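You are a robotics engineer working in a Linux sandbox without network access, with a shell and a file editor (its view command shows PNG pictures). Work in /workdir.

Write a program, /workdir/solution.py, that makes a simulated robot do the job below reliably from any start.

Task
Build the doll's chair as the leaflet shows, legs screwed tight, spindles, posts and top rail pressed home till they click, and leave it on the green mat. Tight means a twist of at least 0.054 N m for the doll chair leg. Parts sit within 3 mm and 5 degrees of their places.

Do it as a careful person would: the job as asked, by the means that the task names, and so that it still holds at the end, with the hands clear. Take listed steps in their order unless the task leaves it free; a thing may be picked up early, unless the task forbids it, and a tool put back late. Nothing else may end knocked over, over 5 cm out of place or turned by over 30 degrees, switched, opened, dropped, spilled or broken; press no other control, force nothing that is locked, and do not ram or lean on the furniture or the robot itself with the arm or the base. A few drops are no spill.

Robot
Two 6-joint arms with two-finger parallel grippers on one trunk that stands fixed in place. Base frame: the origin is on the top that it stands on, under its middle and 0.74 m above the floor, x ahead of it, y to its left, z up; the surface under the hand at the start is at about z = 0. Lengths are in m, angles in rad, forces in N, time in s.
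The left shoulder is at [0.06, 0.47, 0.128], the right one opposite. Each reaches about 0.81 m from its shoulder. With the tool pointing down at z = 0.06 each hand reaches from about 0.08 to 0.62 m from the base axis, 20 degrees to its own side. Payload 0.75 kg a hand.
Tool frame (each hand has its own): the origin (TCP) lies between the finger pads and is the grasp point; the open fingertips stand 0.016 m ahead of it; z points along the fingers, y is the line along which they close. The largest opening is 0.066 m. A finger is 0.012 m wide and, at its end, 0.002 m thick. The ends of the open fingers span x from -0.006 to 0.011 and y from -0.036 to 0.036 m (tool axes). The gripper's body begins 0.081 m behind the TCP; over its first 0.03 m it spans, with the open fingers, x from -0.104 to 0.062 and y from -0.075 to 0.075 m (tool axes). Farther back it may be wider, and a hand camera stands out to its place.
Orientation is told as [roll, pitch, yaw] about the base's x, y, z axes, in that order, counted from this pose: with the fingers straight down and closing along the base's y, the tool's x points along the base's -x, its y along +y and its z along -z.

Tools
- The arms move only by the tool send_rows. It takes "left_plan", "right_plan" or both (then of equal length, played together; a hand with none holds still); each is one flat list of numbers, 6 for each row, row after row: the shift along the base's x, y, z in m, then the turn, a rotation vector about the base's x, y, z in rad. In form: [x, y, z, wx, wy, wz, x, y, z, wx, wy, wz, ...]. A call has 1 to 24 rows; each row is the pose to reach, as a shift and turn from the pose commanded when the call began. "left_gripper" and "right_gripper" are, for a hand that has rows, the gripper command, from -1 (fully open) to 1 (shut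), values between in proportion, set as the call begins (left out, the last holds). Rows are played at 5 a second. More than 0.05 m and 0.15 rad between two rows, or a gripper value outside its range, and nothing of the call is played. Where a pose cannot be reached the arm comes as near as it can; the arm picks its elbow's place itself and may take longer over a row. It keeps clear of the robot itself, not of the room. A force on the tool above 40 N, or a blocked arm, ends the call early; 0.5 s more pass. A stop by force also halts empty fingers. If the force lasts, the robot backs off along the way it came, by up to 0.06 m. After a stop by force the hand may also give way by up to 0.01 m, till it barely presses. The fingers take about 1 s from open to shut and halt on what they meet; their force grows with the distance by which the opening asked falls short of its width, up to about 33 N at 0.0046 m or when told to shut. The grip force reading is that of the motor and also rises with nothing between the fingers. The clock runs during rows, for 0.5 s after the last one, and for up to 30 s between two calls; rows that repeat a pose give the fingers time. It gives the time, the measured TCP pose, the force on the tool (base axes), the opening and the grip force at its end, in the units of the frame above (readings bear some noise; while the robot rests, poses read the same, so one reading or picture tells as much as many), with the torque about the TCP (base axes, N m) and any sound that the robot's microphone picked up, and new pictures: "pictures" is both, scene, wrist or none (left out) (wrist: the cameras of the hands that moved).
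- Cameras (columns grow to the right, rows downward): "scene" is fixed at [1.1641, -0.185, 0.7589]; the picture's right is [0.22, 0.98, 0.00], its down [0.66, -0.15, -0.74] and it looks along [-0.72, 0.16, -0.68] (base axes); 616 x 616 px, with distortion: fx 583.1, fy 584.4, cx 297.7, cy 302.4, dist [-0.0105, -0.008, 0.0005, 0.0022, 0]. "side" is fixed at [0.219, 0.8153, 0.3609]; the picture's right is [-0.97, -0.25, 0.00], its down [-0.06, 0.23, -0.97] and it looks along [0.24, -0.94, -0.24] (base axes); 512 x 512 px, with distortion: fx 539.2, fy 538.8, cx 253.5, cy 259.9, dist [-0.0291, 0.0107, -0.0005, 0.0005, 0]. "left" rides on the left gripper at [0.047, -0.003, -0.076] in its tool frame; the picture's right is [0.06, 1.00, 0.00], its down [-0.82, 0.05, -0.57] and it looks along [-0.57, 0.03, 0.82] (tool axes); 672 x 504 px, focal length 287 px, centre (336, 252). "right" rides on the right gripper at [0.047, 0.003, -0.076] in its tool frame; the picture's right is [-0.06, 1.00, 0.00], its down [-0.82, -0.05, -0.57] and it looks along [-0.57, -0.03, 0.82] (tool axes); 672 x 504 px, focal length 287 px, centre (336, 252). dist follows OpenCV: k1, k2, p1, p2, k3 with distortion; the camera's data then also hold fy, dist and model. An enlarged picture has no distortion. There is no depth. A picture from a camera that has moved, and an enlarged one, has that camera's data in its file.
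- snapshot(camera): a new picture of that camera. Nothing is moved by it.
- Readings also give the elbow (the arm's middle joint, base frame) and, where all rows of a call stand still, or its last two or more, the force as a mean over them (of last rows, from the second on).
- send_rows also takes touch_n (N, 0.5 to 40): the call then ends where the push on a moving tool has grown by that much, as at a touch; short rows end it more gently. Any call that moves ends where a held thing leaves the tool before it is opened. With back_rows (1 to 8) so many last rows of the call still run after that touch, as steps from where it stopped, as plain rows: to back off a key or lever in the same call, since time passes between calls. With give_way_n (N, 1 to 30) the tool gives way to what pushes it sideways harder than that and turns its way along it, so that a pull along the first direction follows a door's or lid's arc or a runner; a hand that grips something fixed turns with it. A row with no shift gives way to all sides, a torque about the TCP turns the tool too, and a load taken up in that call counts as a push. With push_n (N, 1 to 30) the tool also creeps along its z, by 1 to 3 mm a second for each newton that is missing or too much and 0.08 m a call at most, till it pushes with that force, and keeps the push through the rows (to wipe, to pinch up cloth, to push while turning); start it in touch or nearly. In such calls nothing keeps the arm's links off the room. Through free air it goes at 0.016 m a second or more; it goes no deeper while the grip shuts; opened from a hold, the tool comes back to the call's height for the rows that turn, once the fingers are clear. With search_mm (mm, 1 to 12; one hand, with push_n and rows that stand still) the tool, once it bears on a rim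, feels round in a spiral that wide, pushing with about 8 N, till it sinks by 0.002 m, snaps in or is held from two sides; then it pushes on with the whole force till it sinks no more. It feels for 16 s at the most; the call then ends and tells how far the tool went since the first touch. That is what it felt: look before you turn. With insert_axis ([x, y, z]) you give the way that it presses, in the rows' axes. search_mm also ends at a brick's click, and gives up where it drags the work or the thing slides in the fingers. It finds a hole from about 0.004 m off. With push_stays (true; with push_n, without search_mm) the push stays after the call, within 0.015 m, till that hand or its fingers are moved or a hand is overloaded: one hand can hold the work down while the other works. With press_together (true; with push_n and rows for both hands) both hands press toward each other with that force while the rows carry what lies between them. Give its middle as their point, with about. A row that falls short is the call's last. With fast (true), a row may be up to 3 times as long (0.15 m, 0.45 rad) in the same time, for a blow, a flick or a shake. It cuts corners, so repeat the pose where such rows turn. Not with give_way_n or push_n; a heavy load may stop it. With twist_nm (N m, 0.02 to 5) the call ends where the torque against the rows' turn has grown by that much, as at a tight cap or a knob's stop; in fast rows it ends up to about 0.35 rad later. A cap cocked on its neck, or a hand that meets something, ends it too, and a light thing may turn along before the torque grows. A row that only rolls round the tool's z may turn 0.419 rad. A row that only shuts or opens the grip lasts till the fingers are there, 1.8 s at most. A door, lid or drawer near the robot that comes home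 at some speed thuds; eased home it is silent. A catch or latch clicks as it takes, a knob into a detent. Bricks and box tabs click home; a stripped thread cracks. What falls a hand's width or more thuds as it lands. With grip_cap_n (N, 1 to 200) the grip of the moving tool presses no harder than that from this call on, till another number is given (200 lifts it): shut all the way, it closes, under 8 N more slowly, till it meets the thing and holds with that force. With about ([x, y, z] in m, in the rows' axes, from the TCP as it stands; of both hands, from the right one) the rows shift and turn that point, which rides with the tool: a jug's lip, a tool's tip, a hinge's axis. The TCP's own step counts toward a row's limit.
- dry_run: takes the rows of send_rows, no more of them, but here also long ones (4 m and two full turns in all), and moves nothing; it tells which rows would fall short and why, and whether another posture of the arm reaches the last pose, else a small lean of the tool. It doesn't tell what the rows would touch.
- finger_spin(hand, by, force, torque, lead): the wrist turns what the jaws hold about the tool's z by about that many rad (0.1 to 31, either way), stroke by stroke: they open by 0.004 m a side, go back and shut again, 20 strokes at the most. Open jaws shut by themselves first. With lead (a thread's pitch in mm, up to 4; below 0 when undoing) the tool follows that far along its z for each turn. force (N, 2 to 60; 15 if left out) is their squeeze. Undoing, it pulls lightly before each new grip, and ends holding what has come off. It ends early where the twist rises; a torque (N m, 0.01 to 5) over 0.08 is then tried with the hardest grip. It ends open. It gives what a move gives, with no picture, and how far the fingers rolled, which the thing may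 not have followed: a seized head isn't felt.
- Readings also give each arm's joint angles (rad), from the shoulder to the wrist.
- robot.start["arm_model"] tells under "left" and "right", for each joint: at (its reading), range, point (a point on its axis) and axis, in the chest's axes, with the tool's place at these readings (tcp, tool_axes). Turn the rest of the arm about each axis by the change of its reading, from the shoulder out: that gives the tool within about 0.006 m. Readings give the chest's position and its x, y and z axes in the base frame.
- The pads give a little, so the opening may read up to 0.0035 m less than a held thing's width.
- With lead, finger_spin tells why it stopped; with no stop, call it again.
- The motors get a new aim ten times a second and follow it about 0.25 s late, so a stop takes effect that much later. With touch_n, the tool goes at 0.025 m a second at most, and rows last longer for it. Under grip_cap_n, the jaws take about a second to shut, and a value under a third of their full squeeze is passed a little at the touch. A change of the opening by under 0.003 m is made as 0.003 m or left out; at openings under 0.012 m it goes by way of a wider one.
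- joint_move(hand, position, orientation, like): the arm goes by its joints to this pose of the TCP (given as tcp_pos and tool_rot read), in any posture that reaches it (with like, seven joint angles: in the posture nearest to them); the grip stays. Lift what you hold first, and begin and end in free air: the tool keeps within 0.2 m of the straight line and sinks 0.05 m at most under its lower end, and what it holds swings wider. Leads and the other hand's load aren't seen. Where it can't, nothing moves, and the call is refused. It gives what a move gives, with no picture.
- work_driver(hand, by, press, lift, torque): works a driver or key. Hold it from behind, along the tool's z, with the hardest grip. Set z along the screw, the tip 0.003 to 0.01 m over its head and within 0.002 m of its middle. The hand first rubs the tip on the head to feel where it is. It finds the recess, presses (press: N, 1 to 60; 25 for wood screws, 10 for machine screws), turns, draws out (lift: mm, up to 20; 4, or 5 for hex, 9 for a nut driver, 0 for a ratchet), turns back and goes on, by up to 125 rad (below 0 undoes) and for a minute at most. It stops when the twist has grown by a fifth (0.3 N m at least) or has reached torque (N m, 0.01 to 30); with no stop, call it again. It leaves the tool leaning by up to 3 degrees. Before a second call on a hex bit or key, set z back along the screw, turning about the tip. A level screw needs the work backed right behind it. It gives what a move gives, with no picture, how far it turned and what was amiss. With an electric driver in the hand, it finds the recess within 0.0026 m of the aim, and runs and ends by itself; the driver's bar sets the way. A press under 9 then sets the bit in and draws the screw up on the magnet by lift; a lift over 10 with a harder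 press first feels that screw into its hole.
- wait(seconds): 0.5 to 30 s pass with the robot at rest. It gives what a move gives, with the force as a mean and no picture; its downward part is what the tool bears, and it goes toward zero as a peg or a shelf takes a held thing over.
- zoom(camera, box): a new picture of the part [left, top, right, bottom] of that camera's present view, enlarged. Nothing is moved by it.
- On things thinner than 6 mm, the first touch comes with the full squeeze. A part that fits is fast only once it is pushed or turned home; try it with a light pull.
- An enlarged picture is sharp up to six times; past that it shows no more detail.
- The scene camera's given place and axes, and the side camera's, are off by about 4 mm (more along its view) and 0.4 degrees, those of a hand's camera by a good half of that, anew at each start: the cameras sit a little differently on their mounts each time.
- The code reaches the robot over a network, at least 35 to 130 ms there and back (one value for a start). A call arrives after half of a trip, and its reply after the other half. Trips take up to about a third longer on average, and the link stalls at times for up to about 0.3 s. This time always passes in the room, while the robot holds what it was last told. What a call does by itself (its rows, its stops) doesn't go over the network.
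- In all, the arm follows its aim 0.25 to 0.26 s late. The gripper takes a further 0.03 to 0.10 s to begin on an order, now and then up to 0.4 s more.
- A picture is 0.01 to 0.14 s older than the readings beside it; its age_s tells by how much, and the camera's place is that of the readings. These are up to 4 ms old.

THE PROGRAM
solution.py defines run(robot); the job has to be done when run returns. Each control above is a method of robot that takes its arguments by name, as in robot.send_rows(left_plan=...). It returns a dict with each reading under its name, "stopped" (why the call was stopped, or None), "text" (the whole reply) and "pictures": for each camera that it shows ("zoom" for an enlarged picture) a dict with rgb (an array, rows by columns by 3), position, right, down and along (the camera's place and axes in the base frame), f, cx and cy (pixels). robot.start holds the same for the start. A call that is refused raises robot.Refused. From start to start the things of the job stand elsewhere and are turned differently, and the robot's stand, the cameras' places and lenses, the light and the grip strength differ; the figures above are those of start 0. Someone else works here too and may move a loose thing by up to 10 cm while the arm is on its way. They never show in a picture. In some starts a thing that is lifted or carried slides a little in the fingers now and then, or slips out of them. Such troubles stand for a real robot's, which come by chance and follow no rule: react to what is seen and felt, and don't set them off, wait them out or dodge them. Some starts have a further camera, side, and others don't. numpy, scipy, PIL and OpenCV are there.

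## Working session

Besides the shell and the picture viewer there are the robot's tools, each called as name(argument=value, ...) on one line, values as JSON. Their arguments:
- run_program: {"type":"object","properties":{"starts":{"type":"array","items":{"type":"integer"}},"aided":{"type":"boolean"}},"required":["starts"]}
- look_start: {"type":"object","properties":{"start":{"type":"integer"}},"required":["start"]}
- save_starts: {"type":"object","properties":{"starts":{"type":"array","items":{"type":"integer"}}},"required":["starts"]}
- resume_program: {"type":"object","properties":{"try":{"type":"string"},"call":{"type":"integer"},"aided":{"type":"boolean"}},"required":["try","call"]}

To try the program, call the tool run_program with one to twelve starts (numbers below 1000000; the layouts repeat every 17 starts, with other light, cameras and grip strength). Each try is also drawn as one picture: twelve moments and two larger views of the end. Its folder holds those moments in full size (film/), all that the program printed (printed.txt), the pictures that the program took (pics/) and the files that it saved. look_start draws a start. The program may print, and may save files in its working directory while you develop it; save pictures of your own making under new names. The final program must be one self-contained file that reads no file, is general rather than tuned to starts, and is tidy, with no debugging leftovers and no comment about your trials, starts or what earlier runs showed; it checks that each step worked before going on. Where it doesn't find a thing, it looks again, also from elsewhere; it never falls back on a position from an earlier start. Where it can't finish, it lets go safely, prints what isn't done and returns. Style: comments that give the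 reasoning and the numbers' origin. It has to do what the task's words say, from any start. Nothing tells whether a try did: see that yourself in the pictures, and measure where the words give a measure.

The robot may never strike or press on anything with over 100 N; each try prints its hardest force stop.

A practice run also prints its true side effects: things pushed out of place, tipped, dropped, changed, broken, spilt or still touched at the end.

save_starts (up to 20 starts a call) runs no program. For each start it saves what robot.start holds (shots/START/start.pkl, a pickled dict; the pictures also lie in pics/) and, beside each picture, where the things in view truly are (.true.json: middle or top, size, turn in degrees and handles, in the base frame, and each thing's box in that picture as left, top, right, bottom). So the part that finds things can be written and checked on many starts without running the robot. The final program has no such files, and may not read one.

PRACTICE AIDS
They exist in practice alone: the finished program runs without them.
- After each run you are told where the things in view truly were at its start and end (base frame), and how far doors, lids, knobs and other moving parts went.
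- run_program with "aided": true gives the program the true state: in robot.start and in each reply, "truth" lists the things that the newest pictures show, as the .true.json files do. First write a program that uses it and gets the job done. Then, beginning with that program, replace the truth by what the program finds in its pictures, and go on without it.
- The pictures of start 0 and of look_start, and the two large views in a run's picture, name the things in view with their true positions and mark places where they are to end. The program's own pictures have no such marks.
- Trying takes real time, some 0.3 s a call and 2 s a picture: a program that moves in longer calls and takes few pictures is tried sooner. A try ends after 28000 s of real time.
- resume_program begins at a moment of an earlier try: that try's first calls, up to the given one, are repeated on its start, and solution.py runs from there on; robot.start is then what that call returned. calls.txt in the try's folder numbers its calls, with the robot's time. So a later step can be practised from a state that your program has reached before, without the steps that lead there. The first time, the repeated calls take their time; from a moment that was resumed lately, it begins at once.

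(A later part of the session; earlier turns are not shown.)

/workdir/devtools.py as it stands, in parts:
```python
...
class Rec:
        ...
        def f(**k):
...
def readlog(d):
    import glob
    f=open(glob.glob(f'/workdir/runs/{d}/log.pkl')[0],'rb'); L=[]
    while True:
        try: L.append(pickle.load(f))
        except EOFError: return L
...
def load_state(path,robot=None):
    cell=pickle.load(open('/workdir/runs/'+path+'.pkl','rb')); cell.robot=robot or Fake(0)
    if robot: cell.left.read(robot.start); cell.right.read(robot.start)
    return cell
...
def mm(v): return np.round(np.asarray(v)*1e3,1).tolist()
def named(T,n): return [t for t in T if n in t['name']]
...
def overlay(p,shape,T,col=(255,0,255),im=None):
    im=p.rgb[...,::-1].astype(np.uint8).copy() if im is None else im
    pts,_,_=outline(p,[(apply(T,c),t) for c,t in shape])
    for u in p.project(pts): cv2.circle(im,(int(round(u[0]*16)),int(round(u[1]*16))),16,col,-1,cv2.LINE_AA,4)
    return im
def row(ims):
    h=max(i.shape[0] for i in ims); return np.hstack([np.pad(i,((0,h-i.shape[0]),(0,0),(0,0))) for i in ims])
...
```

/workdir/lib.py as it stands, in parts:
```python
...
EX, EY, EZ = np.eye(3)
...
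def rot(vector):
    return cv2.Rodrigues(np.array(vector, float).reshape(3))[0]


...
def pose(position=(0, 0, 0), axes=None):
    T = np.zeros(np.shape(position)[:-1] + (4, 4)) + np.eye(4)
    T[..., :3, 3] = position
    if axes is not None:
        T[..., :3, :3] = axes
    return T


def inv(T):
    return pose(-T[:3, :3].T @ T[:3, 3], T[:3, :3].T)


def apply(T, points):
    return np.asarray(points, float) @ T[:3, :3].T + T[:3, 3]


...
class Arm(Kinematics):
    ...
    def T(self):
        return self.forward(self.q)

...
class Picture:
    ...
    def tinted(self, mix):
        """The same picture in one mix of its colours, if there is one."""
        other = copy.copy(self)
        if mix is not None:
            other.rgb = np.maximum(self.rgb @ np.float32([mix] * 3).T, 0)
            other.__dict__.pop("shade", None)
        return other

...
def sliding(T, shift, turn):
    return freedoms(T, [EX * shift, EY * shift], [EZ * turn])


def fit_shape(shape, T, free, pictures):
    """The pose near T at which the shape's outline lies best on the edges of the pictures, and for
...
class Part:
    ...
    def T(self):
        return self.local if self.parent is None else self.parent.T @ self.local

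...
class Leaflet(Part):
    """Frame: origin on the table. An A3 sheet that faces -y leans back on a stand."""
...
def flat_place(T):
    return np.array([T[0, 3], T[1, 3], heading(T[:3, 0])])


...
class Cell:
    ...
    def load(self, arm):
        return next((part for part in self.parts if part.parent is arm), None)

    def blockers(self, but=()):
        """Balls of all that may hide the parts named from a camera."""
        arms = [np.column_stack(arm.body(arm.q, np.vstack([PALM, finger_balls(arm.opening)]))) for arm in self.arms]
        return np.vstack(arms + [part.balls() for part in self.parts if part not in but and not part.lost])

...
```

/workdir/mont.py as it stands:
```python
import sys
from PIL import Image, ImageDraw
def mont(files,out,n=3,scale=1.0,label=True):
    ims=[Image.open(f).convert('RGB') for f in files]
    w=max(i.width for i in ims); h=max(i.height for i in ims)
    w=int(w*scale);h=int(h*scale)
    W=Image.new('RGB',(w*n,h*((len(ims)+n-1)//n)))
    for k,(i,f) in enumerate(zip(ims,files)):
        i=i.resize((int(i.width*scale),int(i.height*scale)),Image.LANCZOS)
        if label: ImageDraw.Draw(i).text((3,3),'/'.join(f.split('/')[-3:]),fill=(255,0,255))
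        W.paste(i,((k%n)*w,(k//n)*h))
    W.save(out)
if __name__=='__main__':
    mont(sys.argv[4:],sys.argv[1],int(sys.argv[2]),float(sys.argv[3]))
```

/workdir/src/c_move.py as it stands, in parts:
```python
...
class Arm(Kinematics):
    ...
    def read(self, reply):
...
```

run_program(starts=[0,13], aided=true)

```text
start 0: the program ran to its end; ended at 1694 s after 1121 calls; force stops 0; side effects: none; picture: runs/035_start0/film.png
truly, at the start (base frame, m): green mat top [0.434, -0.086, 0.005], turned 139.0 degrees; doll chair seat middle [0.434, -0.086, 0.016], turned 139.0 degrees; doll chair leg middle [0.743, -0.251, 0.074], turned 139.0 degrees; doll chair leg middle [0.675, -0.192, 0.074], turned 139.0 degrees; doll chair leg middle [0.694, -0.308, 0.074], turned 139.0 degrees; doll chair leg middle [0.626, -0.249, 0.074], turned 139.0 degrees; corner post middle [0.261, 0.074, 0.069], turned 145.0 degrees; thin spindle middle [0.325, 0.139, 0.069], turned 145.0 degrees; thin spindle middle [0.284, 0.167, 0.069], turned 145.0 degrees; thin spindle middle [0.212, 0.108, 0.069], turned 145.0 degrees; thin spindle middle [0.243, 0.196, 0.069], turned 145.0 degrees; thin spindle middle [0.202, 0.225, 0.069], turned 145.0 degrees; corner post middle [0.163, 0.142, 0.069], turned 145.0 degrees; top rail middle [0.602, -0.345, 0.021], turned 139.0 degrees; spindle tray middle [0.223, 0.124, 0.008], turned 145.0 degrees; leaflet middle [0.189, -0.297, 0.133], turned 144.0 degrees
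truly, at the end (base frame, m): doll chair seat middle [0.417, -0.069, 0.141], turned 25.0 degrees; doll chair leg middle [0.49, -0.088, 0.071], turned 35.0 degrees; doll chair leg middle [0.447, -0.011, 0.071], turned -131.0 degrees; doll chair leg middle [0.353, -0.055, 0.071], turned -45.0 degrees; doll chair leg middle [0.385, -0.137, 0.071], turned 28.0 degrees; corner post middle [0.459, -0.009, 0.205], turned 174.0 degrees; thin spindle middle [0.435, -0.009, 0.205], turned 173.0 degrees; thin spindle middle [0.393, -0.02, 0.205], turned -165.0 degrees; thin spindle middle [0.413, -0.012, 0.205], turned 165.0 degrees; thin spindle middle [0.359, -0.045, 0.205], turned 157.0 degrees; thin spindle middle [0.375, -0.03, 0.205], turned 159.0 degrees; corner post middle [0.344, -0.064, 0.205], turned -72.0 degrees; top rail middle [0.398, -0.03, 0.273], turned 26.0 degrees; leaflet middle [0.189, -0.297, 0.133], turned 144.0 degrees; leg tray middle [0.618, -0.298, 0.008], turned 139.0 degrees
The chair is built.

start 13: the program ran to its end; ended at 1747 s after 1184 calls; force stops 0; side effects: none; picture: runs/035_start13/film.png
truly, at the start (base frame, m): green mat top [0.498, -0.12, 0.005], turned 49.0 degrees; doll chair seat middle [0.498, -0.12, 0.016], turned 49.0 degrees; doll chair leg middle [0.772, -0.295, 0.074], turned 130.0 degrees; doll chair leg middle [0.714, -0.226, 0.074], turned 130.0 degrees; doll chair leg middle [0.714, -0.343, 0.074], turned 130.0 degrees; doll chair leg middle [0.656, -0.274, 0.074], turned 130.0 degrees; corner post middle [0.289, 0.05, 0.069], turned 140.0 degrees; thin spindle middle [0.358, 0.11, 0.069], turned 140.0 degrees; thin spindle middle [0.32, 0.142, 0.069], turned 140.0 degrees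; thin spindle middle [0.243, 0.089, 0.069], turned 140.0 degrees; thin spindle middle [0.282, 0.174, 0.069], turned 140.0 degrees; thin spindle middle [0.243, 0.206, 0.069], turned 140.0 degrees; corner post middle [0.197, 0.128, 0.069], turned 140.0 degrees; top rail middle [0.597, -0.401, 0.021], turned 141.0 degrees; leaflet middle [0.21, -0.298, 0.133], turned 131.0 degrees; spindle tray middle [0.256, 0.104, 0.008], turned 140.0 degrees
truly, at the end (base frame, m): green mat top [0.496, -0.121, 0.005], turned 49.0 degrees; doll chair seat middle [0.482, -0.104, 0.141], turned 36.0 degrees; doll chair leg middle [0.557, -0.109, 0.071], turned 34.0 degrees; doll chair leg middle [0.501, -0.041, 0.071], turned -124.0 degrees; doll chair leg middle [0.416, -0.102, 0.071], turned -6.0 degrees; doll chair leg middle [0.463, -0.177, 0.071], turned 4.0 degrees; corner post middle [0.512, -0.037, 0.205], turned -157.0 degrees; thin spindle middle [0.488, -0.041, 0.205], turned 162.0 degrees; thin spindle middle [0.45, -0.059, 0.205], turned 172.0 degrees; thin spindle middle [0.468, -0.049, 0.205], turned 170.0 degrees; thin spindle middle [0.42, -0.091, 0.205], turned 163.0 degrees; thin spindle middle [0.434, -0.073, 0.205], turned -175.0 degrees; corner post middle [0.409, -0.112, 0.205], turned -111.0 degrees; top rail middle [0.456, -0.069, 0.273], turned 36.0 degrees; leaflet middle [0.206, -0.301, 0.133], turned 130.0 degrees; leg tray middle [0.643, -0.323, 0.008], turned 131.0 degrees
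The chair is built.
```

```bash
cd /workdir && grep -v "push \|wind \|discs" runs/035_start13/notes.txt | cut -c1-170 | head -120
```

```text
[0 0s] == finding the parts
[7 16s] seek leaflet scene [218.0, -293.6, 2283.5] [0.68]
[8 16s] seek mat scene [504.3, -115.4, 850.8] [0.98]
[9 16s] seek seat scene [502.8, -114.5, 851.4] [0.83]
[10 16s] seek tray scene [681.6, -310.8, 2266.4] [0.6]
[11 16s] seek tray scene [272.1, 104.8, 2442.3] [0.6]
[12 16s] seek rail scene [592.3, -404.4, 2460.5] [0.85]
[41 87s] calibrated left 10 [0.1, 2.7, 1.6, 0.4, 0.7, 0.6, 0.7, 0.3, 0.4, 0.5, 0.7]
[68 139s] calibrated right 10 [0.1, 2.7, 1.6, 0.4, 0.7, 0.6, 0.7, 0.3, 0.4, 0.5, 0.7, 0.1, 0.2, 0.3, 0.3, 0.2, 0.3, 0.3, 0.3, 0.9, 0.3, 0.5]
[69 139s] confirm leaflet [-13.7, -9.3, 8.2] [0.62]
[70 139s] confirm mat [-2.4, -4.2, 1.0] [0.95]
[72 139s] == fitting a leg
[72 139s] tray 0.89 [90.0, 142.5, 25.0]
[79 156s] rim 0.0058 [2.1, 0.8, -3.3]
[81 160s] drawn [-33.1, -9.4, 2.1] ([0.644, -0.323, 0.009], 131.0, 0, [0.0, 0.017])
[84 164s] fetch leg 0.96
[88 172s] pick leg [-0.3, 0.4, -0.2, 4.3, 13.3, -7.3] [0.69 0.77]
[98 190s] work [0.1, 0.4, 0.0, 0.0, 0.0, 0.6] 0.61 0
[99 190s] held [0.4, -0.2, 0.1, -4.6, -10.2, 41.4] [0.69 0.8  0.58]
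[113 209s] enter [0.2, 4.0] [0.3, 0.0, -4.0]
[115 209s] work [-0.4, 0.4, 0.0, 0.0, -0.0, -5.8] 0.6 0
[116 209s] held [-0.9, 0.4, -0.9, -7.4, 5.9, 1.4] [0.56 0.73 0.51]
[116 209s] entered [-0.2, 0.0, -4.9]
[118 214s] == screwing a leg tight
[121 228s] hold 0.55 [543.4, -69.2, 27.0]
[126 241s] held down [-0.5, 0.5, -2.4]
[128 241s] work [0.2, 0.1, 0.0, -0.0, -0.0, -1.1] 0.6 0
[210 336s] prove [0.17 0.23 0.22 0.24] 0.0166
[211 336s] wound [0.4, -4.3, -1.5] ([0.424, -0.135, 0.086], 82.0, 180, [0.02, 0.152])
[214 343s] == fitting a leg
[220 352s] work [0.1, -1.8, 0.0, 0.0, 0.0, 29.2] 0.71 0
[224 360s] taken 0.0158 [0.3, -0.3, -0.1, -3.2, 1.7, 0.5]
[227 366s] carried 0.0158 [-0.7, -0.4, 0.5, 0.5, 0.5, 2.6] [501.2, -119.5, 42.4] ([0.497, -0.122, 0.041], 28.0, 179, [0.027, 0.054])
[230 366s] aloft [-1.8, -1.5, -1.7, -7.5, 26.6, -14.5] [0.7  0.34 0.64]
[237 375s] work [-1.1, 0.5, -0.0, 0.0, 0.0, -19.6] 0.6 0
[238 375s] fetch leg 0.94
[241 380s] pick leg [-1.7, -0.4, -1.3, 0.5, 12.8, 38.9] [0.75 0.77]
[250 396s] work [-0.0, -0.0, 0.0, 0.0, 0.0, 2.9] 0.58 0
[251 396s] held [0.0, -0.5, 1.1, 0.8, -3.9, -2.2] [0.77 0.69 0.59]
[258 407s] enter [0.5, 4.4] [0.6, -0.3, -4.4]
[260 407s] work [-0.4, -0.3, 0.0, 0.0, 0.0, -2.6] 0.58 0
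[261 407s] held [-1.9, 0.2, 0.1, 6.5, 19.0, -9.6] [0.65 0.59 0.6 ]
[261 407s] entered [-0.6, 0.3, -4.3]
[263 412s] == screwing a leg tight
[265 422s] hold 0.74 [475.5, -70.4, 27.0]
[271 434s] held down [0.1, 1.1, -1.9]
[273 434s] work [-0.1, 0.1, 0.0, 0.0, 0.0, 2.4] 0.63 0
[351 523s] prove [0.19 0.22 0.27 0.21] 0.0162
[352 523s] wound [-0.1, -0.2, 0.4] ([0.47, -0.18, 0.086], 69.0, 180, [0.02, 0.152])
[355 530s] == fitting a leg
[362 541s] work [-0.4, -0.5, 0.0, -0.0, 0.0, -2.7] 0.64 0
[365 547s] taken 0.0166 [-0.6, -0.4, -0.3, 0.3, 1.0, 1.9]
[369 556s] carried 0.0166 [-0.2, 1.1, -3.5, -4.3, 3.0, 3.1] [501.3, -118.3, 38.3] ([0.497, -0.12, 0.037], -43.0, 179, [0.024, 0.049])
[372 556s] aloft [-2.5, -0.6, -2.0, -8.8, 8.1, -0.5] [0.72 0.55 0.72]
[379 564s] work [-0.3, 1.2, 0.0, 0.0, -0.0, 2.3] 0.65 0
[385 570s] work [-0.0, 0.2, 0.0, 0.0, 0.0, 1.6] 0.71 0
[389 577s] taken 0.0168 [-0.6, -0.5, -1.2, 0.7, 0.5, -0.6]
[393 586s] carried 0.0168 [0.2, -0.1, -0.1, 1.4, 2.6, -0.1] [501.7, -119.1, 41.8] ([0.5, -0.119, 0.042], -93.0, 180, [0.03, 0.053])
[396 586s] aloft [-0.2, 0.5, -0.3, 0.3, 2.4, 2.4] [0.7  0.48 0.66]
[403 595s] work [0.7, 2.5, -0.0, 0.0, 0.0, 3.2] 0.68 0
[404 595s] fetch leg 0.89
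[407 601s] pick leg [-0.8, -0.2, -1.0, -2.1, 12.0, 34.7] [0.64 0.79]
[418 623s] work [0.1, 0.1, 0.0, -0.0, -0.0, -3.0] 0.58 0
[419 623s] held [1.7, -1.5, 1.4, -6.1, 2.0, 30.2] [0.71 0.64 0.69]
[426 634s] enter [0.5, 4.0] [0.7, -0.9, -4.0]
[428 634s] work [-0.8, -0.2, 0.0, 0.0, 0.0, -9.3] 0.57 0
[429 634s] held [-1.4, 1.2, 0.3, 11.1, 12.1, 18.5] [0.59 0.66 0.69]
[429 634s] entered [-0.1, 0.5, -3.7]
[431 640s] == screwing a leg tight
[433 651s] hold 0.68 [520.5, -51.9, 27.0]
[438 662s] held down [0.7, -0.7, 1.0]
[440 662s] work [-0.0, -0.0, 0.0, 0.0, 0.0, 1.5] 0.63 0
[513 746s] prove [0.12 0.18 0.12 0.13] 0.0157
[514 746s] wound [-3.6, 0.8, 2.3] ([0.453, -0.167, 0.086], 65.0, 180, [0.021, 0.152])
[517 752s] == fitting a leg
[523 757s] work [-2.8, -0.8, 0.0, 0.0, -0.0, -29.1] 0.67 0
[526 764s] taken 0.0158 [-0.0, -0.5, 0.2, -0.8, 1.4, -4.2]
[530 772s] carried 0.0158 [-0.3, 0.1, 0.6, 4.4, -0.3, 1.1] [501.4, -118.6, 42.6] ([0.497, -0.117, 0.041], -142.0, 178, [0.027, 0.055])
[533 772s] aloft [-3.0, 2.4, -2.3, 4.1, 30.2, 25.3] [0.75 0.45 0.74]
[540 781s] work [-1.6, 1.9, -0.0, -0.0, 0.0, 3.3] 0.62 0
[541 781s] fetch leg 0.35
[545 791s] pick leg [-2.5, 0.2, -1.8, 4.4, 11.8, -67.0] [0.54 0.75]
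[556 813s] work [-0.1, 0.1, 0.0, 0.0, 0.0, 4.2] 0.56 0
[557 813s] held [-0.7, 1.3, 2.4, 11.8, 0.4, -26.1] [0.79 0.65 0.56]
[563 823s] enter [0.4, 3.6] [0.5, 0.7, -3.6]
[565 823s] work [0.2, 0.0, 0.0, 0.0, 0.0, -0.1] 0.54 0
[566 823s] held [-0.6, -0.3, -1.5, 0.2, 8.1, -47.8] [0.71 0.62 0.51]
[566 823s] entered [0.0, -0.5, -5.1]
[568 828s] == screwing a leg tight
[570 834s] hold 0.67 [466.7, -73.5, 27.0]
[574 842s] held down [-0.3, -0.4, 0.9]
[576 842s] work [-0.2, -0.1, 0.0, 0.0, -0.0, -0.6] 0.64 0
[650 926s] prove [0.07 0.15 0.13 0.22] 0.0158
[651 926s] wound [-1.9, -0.5, 0.1] ([0.478, -0.193, 0.086], -142.0, 180, [0.02, 0.152])
[654 932s] == standing the stool up
[655 932s] flip 0.62 (0.7, 0.62)
[659 952s] work [-0.5, -1.3, 0.0, 0.0, 0.0, -20.5] 0.73 0
[662 958s] taken 0.016 [-0.4, 0.5, -1.2, -0.7, -3.0, -3.5]
[665 964s] carried 0.0158 [0.4, 0.4, 2.5, 7.9, -6.1, -3.0] [455.6, -155.5, 148.9] ([0.452, -0.151, 0.148], -148.0, 178, [0.133, 0.162])
[671 979s] aloft [-1.8, 5.7, -2.2, 31.4, 9.5, 42.4] [0.67 0.54 0.59]
[674 986s] taken 0.0218 [-1.1, 0.5, -0.5, -1.6, -1.7, 2.7]
[683 1013s] carried 0.0216 [-0.8, 0.4, -2.4, 9.4, 24.4, 0.1] [485.8, -98.8, 164.8] ([0.482, -0.104, 0.165], 32.0, 2, [0.151, 0.179])
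[685 1013s] aloft [-3.1, -3.6, -0.9, -0.3, 3.8, -82.6] [0.8  0.49]
[691 1022s] work [0.5, -0.8, 0.0, 0.0, 0.0, 0.7] 0.71 0
[691 1022s] == fitting a spindle
[692 1022s] confirm post [3.8, -1.6, 72.5] [0.84]
[692 1022s] fetch spindle 1.0
[696 1030s] pick spindle [-0.9, 0.7, -0.0, 1.9, 1.5, 35.8] [0.59 0.8 ]
[705 1049s] work [-0.2, -0.1, 0.0, 0.0, 0.0, -0.8] 0.79 0
[706 1049s] held [-0.6, 0.1, -0.1, -2.0, 4.7, -6.0] [0.78 0.62 0.59]
[712 1057s] enter [0.4, 0.1] [0.1, 0.2, -0.1]
[714 1057s] work [0.1, -0.1, 0.0, 0.0, 0.0, -0.9] 0.77 0
[715 1057s] held [0.1, -0.3, -0.0, -2.1, -3.5, -1.6] [0.77 0.59 0.54]
[715 1057s] entered [0.0, -0.1, -0.2]
[715 1057s] hold 0.94 [511.1, -131.9, 152.0]
[719 1065s] held down [0.4, -0.5, 0.1]
[725 1071s] started 0.1
   >> 743 send_rows ['heard: snap']
[746 1093s] pressed 0.5 5.4 1 ([0.423, -0.089, 0.205], 164.0, 0, [0.143, 0.267])
[748 1097s] == fitting a spindle
```

View /workdir/runs/035_start13/film.png

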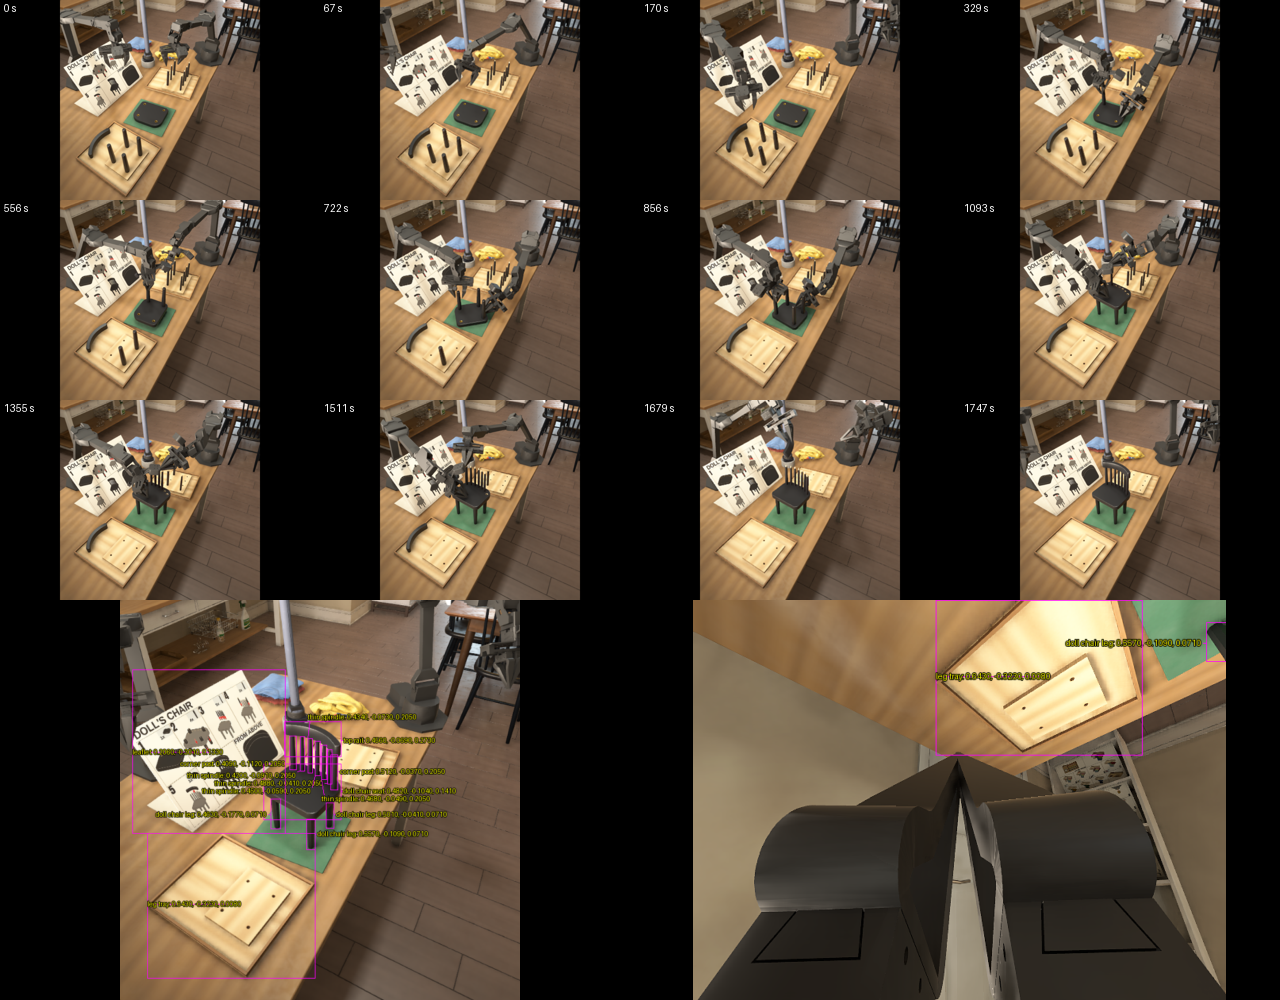

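```bash
cd /workdir && cat > t3.py <<'E'
import sys
from devtools import *
L=readlog(sys.argv[1]); key=sys.argv[2]; last=None; ln=0
for i,(name,k,r,dt) in enumerate(L):
    for t in named(r.get('truth') or [],key)[:1]:
        v=(t.get('centre',t.get('top')),t['yaw'])
        if v!=last: print(ln,'->',i,name,v)
        last=v; ln=i
print(sum(x[3] for x in L))
E
python3 t3.py 035_start13 leaflet; python3 t3.py 035_start0 leaflet; grep -h ">>" runs/035_start*/notes.txt | grep -v snap | cut -c1-250; grep -A32 "fitting the top rail" runs/035_start13/notes.txt | cut -c1-150;  grep -A32 "fitting the top rail" runs/035_start0/notes.txt | cut -c1-150
```

```text
0 -> 0 start ([0.21, -0.298, 0.133], 131.0)
1108 -> 1109 send_rows ([0.208, -0.3, 0.133], 131.0)
1109 -> 1110 send_rows ([0.207, -0.3, 0.133], 130.0)
1110 -> 1111 send_rows ([0.206, -0.301, 0.133], 130.0)
2289.3183999061584
0 -> 0 start ([0.189, -0.297, 0.133], 144.0)
2291.662976503372
[1094 1596s] == fitting the top rail
[1095 1596s] restage right 0.0 0.31 [317.5, -214.6, -1023.3]
[1099 1620s] pick rail [0.5, 0.3, 0.7, 1.9, 2.2, -1.8] [0.71 0.67]
[1108 1639s] held [-4.9, 2.5, 0.3, -13.4, 15.2, -64.0] [0.83 0.65]
[1115 1654s] confirm rail [2.5, -2.6, -9.7] [0.78]
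[1115 1654s] fetch rail 0.6
[1119 1660s] pick rail [1.7, -0.0, 1.6, 3.0, 6.5, -2.7] [0.47 0.74]
[1131 1684s] work [-0.0, 0.1, 0.0, 0.0, 0.0, 0.1] 0.72 0
[1131 1684s] discs 0 [0.0, 0.0, 0.0]
[1132 1684s] held [0.2, 0.3, -1.4, -6.4, -7.9, 81.4] [0.76 0.44 0.49]
[1137 1692s] enter [0.5, 1.7] [0.5, 0.8, -1.7]
[1140 1694s] work [-0.2, 0.1, 0.0, 0.0, 0.0, 0.2] 0.73 0
[1140 1694s] discs 0 [0.0, 0.0, 0.0]
[1141 1694s] held [-0.2, -0.0, 0.0, 6.4, 3.7, -1.6] [0.86 0.58 0.46]
[1146 1702s] enter [0.4, 2.7] [-0.3, 0.4, -2.7]
[1149 1704s] work [-0.0, -0.0, 0.0, 0.0, 0.0, -0.2] 0.74 0
[1149 1704s] discs 0 [0.0, 0.0, 0.0]
[1150 1704s] held [0.3, -0.3, 0.2, -8.5, -6.3, 0.9] [0.86 0.55 0.48]
[1157 1714s] enter [0.5, 4.0] [-0.0, -0.1, -4.0]
[1159 1714s] work [0.1, -0.0, 0.0, 0.0, 0.0, 0.2] 0.79 0
[1159 1714s] discs 0 [0.0, 0.0, 0.0]
[1160 1714s] held [-0.4, -0.0, 0.1, 15.3, 14.4, 1.9] [0.75 0.48 0.41]
[1160 1714s] entered [-0.5, 0.2, -3.9]
[1164 1720s] ([0.456, -0.069, 0.274], 36.0, 0, [0.259, 0.289])
[1164 1720s] == pressing the rail home
[1169 1727s] push 3 [-0.3, 1.0, -2.0, -5.3, 1.2, 0.5] [3.9 7.5 3. ]
[1170 1728s] push 6 [-0.4, 3.0, -1.7, -3.1, 0.1, 9.2] [0.2 0.6 2.6]
[1171 1728s] push 9 [-0.1, 3.2, -1.6, 3.0, -3.2, 8.5] [-1.1 -1.4  4.5]
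[1172 1729s] push 12 [0.4, 1.8, -1.5, -2.1, -2.8, 9.3] [-0.8 -1.8  7.2]
[1173 1730s] push 15 [1.4, 0.1, -1.3, 3.1, -1.1, -2.7] [-0.6  0.3  9.6]
[1174 1731s] push 18 [1.3, -0.1, -1.2, -0.4, -2.5, -3.0] [-0.7 -0.8 12.1]
   >> 1175 send_rows ['heard: snap']
[1175 1732s] push 21 [1.0, 0.2, 0.1, -4.1, -7.9, 2.9] [-1.9 -2.6 14.6]
[1060 1594s] == fitting the top rail
[1061 1594s] restage right 0.0 0.66 [568.5, -333.0, -677.6]
[1065 1602s] pick rail [5.5, 1.6, 6.8, 2.2, 1.7, -0.1] [0.7  0.77]
[1075 1622s] held [-0.3, 0.1, -0.0, -8.9, 8.8, -42.3] [0.87 0.76]
[1081 1634s] fetch rail 0.74
[1084 1638s] pick rail [0.7, 0.5, 1.2, 17.1, -9.8, -4.5] [0.66 0.72]
[1093 1655s] work [-0.2, -0.1, 0.0, 0.0, 0.0, 7.5] 0.73 0
[1093 1655s] discs 0 [0.0, 0.0, 0.0]
[1094 1655s] held [0.4, 1.2, -0.9, 1.8, -6.1, 76.1] [0.73 0.66 0.52]
[1099 1664s] enter [0.4, 5.6] [-0.3, 0.2, -5.6]
[1101 1664s] work [-0.1, -0.1, 0.0, 0.0, 0.0, -1.0] 0.41 0.8
[1101 1664s] discs 0 [0.0, 0.0, 0.0]
[1102 1664s] held [0.1, 0.1, -0.0, -1.9, 1.2, 5.0] [0.6  0.44 0.45]
[1102 1664s] entered [-0.1, 0.4, -5.6]
[1106 1670s] ([0.398, -0.03, 0.274], 26.0, 0, [0.259, 0.289])
[1106 1670s] == pressing the rail home
[1110 1676s] push 3 [-0.0, 0.5, -1.5, -2.3, 4.5, 1.3] [0.2 2.6 6.6]
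[1111 1676s] push 6 [0.1, 0.3, -1.2, 7.1, 4.8, -4.7] [-0.9 -4.4  6.7]
   >> 1112 send_rows ['heard: snap']
[1112 1677s] push 9 [0.6, 0.3, -0.1, 0.1, -2.4, 1.2] [-1.8 -3.1  9.3]
[1115 1679s] pressed 0.5 -0.1 1 ([0.398, -0.03, 0.273], 26.0, 0, [0.258, 0.288])
[1116 1682s] == the last check
[1120 1693s] confirm mat [-3.2, -2.7, 0.8] [0.95]
[1121 1693s] work [-0.4, -0.1, 0.0, 0.0, 0.0, -1.5] 0.82 0
[1121 1693s] discs 0 [0.0, 0.0, 0.0]
```

```bash
cd /workdir && ls runs/035_start13/pics | head -70 | tr '\n' ' '; du -sh runs/035_start13; cat runs/035_start13/pics/$(ls runs/035_start13/pics | grep json | sed -n 12p); head -5 runs/035_start13/calls.txt | cut -c1-200
```

```text
000_left.json 000_left.png 000_right.json 000_right.png 000_scene.json 000_scene.png 000_side.json 000_side.png 009_scene.json 009_scene.png 010_scene.json 010_scene.png 011_zoom.json 011_zoom.png 012_scene.json 012_scene.png 013_scene.json 013_scene.png 014_scene.json 014_scene.png 015_zoom.json 015_zoom.png 016_zoom.json 016_zoom.png 020_zoom.json 020_zoom.png 023_zoom.json 023_zoom.png 025_zoom.json 025_zoom.png 028_zoom.json 028_zoom.png 030_zoom.json 030_zoom.png 034_zoom.json 034_zoom.png 036_zoom.json 036_zoom.png 040_zoom.json 040_zoom.png 042_zoom.json 042_zoom.png 046_zoom.json 046_zoom.png 050_zoom.json 050_zoom.png 051_zoom.json 051_zoom.png 052_zoom.json 052_zoom.png 056_zoom.json 056_zoom.png 058_zoom.json 058_zoom.png 061_zoom.json 061_zoom.png 063_zoom.json 063_zoom.png 066_zoom.json 066_zoom.png 068_zoom.json 068_zoom.png 071_zoom.json 071_zoom.png 073_zoom.json 073_zoom.png 077_zoom.json 077_zoom.png 079_zoom.json 079_zoom.png 134M	runs/035_start13
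{"position": [1.1584, -0.2781, 0.7623], "right": [0.2894, 0.9572, 0.0], "down": [0.6522, -0.1972, -0.732], "along": [-0.7006, 0.2119, -0.6813], "f": 3118.1, "cx": 403.8, "cy": 67.4, "age_s": 0.062}1 0.8 s joint_move
2 4.2 s send_rows
3 9.1 s send_rows
4 9.9 s joint_move
5 12.9 s send_rows
```

```bash
cd /workdir && cat >> devtools.py <<'E'
def run_pics(run):
    """call number -> picture file stem, for snapshots and zooms"""
    import glob
    L=readlog(run); files=sorted(glob.glob(f'/workdir/runs/{run}/pics/*.png'),key=lambda f:int(f.split('/')[-1].split('_')[0]))
    files=[f[:-4] for f in files if not f.split('/')[-1].startswith('000')]
    calls=[i for i,x in enumerate(L) if x[0] in('zoom','snapshot')]
    return L,dict(zip(calls,files))
def run_pic(L,P,i,cell):
    import json
    d=json.load(open(P[i]+'.json')); d['rgb']=cv2.imread(P[i]+'.png')[...,::-1]
    for x in L[:i+1]:
        for a in cell.arms: a.read(x[2])
    return Picture(d,getattr(cell,L[i][1]['camera']))
E
cat > t1.py <<'E'
from devtools import *
ims=[]
for run in ('035_start13','035_start0'):
    import glob
    s=sorted(glob.glob(f'runs/{run}/s0*.pkl'))[0]; n=int(s[-8:-4]); c=load_state(s[5:-4]); L,P=run_pics(run)
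    p=run_pic(L,P,n-3,c); t=named(L[0][2]['truth'],'leaflet')[0]
    print(flat_place(c.leaflet.T),t['centre'],np.radians(t['yaw']),c.mat.T[:3,3],named(L[0][2]['truth'],'mat')[0]['top'])
    im=overlay(p,Leaflet.shape,c.leaflet.T); off=c.mat.T[:3,3]-named(L[0][2]['truth'],'mat')[0]['top']
    ims.append(overlay(p,Leaflet.shape,pose((t['centre']+off)*[1,1,0],rot(EZ*np.radians(t['yaw']))),(0,255,0),im))
cv2.imwrite('view/a.png',cv2.resize(row(ims),None,fx=1.4,fy=1.4))
E
rm -f view/a.png; python3 t1.py
```

```text
[ 0.20427361 -0.30288407  2.29165755] [0.21, -0.298, 0.133] 2.2863813201125716 [ 0.50191479 -0.11962052  0.        ] [0.498, -0.12, 0.005]
[ 0.18058566 -0.30398398  2.50947134] [0.189, -0.297, 0.133] 2.5132741228718345 [ 0.43394002 -0.0863142   0.        ] [0.434, -0.086, 0.005]
```

View /workdir/view/a.png

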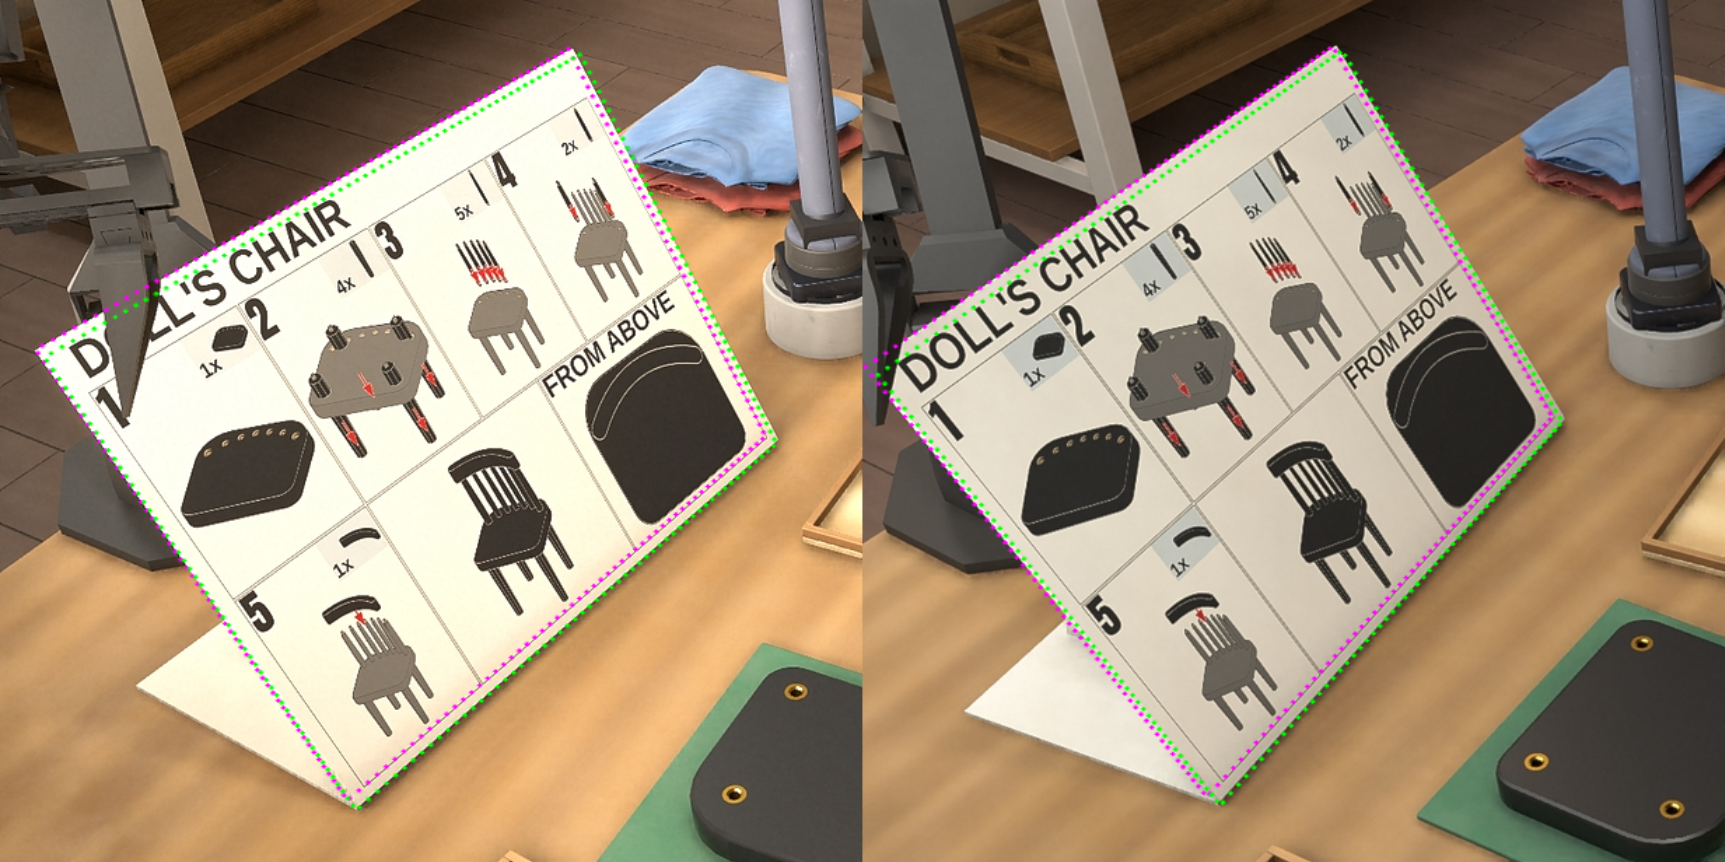

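```bash
cd /workdir && cat > t1.py <<'E'
from devtools import *
import glob
D=[]
for run in ('035_start13','035_start0'):
    s=sorted(glob.glob(f'runs/{run}/s0*.pkl'))[0]; n=int(s[-8:-4]); c=load_state(s[5:-4]); L,P=run_pics(run)
    p=run_pic(L,P,n-3,c); t=named(L[0][2]['truth'],'leaflet')[0]; off=c.mat.T[:3,3]-named(L[0][2]['truth'],'mat')[0]['top']
    p.blockers=c.blockers()
    D.append((p.tinted(Leaflet.tint),pose((t['centre']+off)*[1,1,0],rot(EZ*np.radians(t['yaw'])))))
for ty in (.052,.055,.058,.061):
  for by in (-.097,-.095):
    shape=[(np.array([(x,y,z) for x in (-.21,.21) for y,z in ((by,.002),(ty,.265))]),1)]
    o=[]
    for p,T in D:
        X,q=fit_shape(shape,T,sliding(T,.008,.03),[p]); o+=[q.round(2),mm(apply(inv(T),X[:3,3])[:2])]
    print(ty,by,*o)
E
python3 t1.py
```

```text
0.052 -0.097 [0.77] [0.8, 3.6] [0.73] [5.0, 3.3]
0.052 -0.095 [0.76] [1.3, 1.9] [0.7] [2.0, 2.4]
0.055 -0.097 [0.79] [2.2, 1.8] [0.77] [2.4, 1.5]
0.055 -0.095 [0.78] [0.9, 1.2] [0.74] [4.9, 0.8]
0.058 -0.097 [0.69] [2.5, 0.7] [0.67] [3.0, 0.6]
0.058 -0.095 [0.76] [2.2, -0.6] [0.74] [2.5, -0.8]
0.061 -0.097 [0.6] [3.3, 0.6] [0.58] [4.6, 1.5]
0.061 -0.095 [0.66] [2.7, -1.4] [0.64] [3.3, -1.5]
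```

```bash
cd /workdir && ls runs/035_start0/k109* runs/035_start0/k110*; python3 mont.py view/a.png 1 0.9 runs/035_start0/k1094_inspect.jpg runs/035_start0/k1102_inspect.jpg
```

```text
runs/035_start0/k1094_inspect.jpg
runs/035_start0/k1102_inspect.jpg
```

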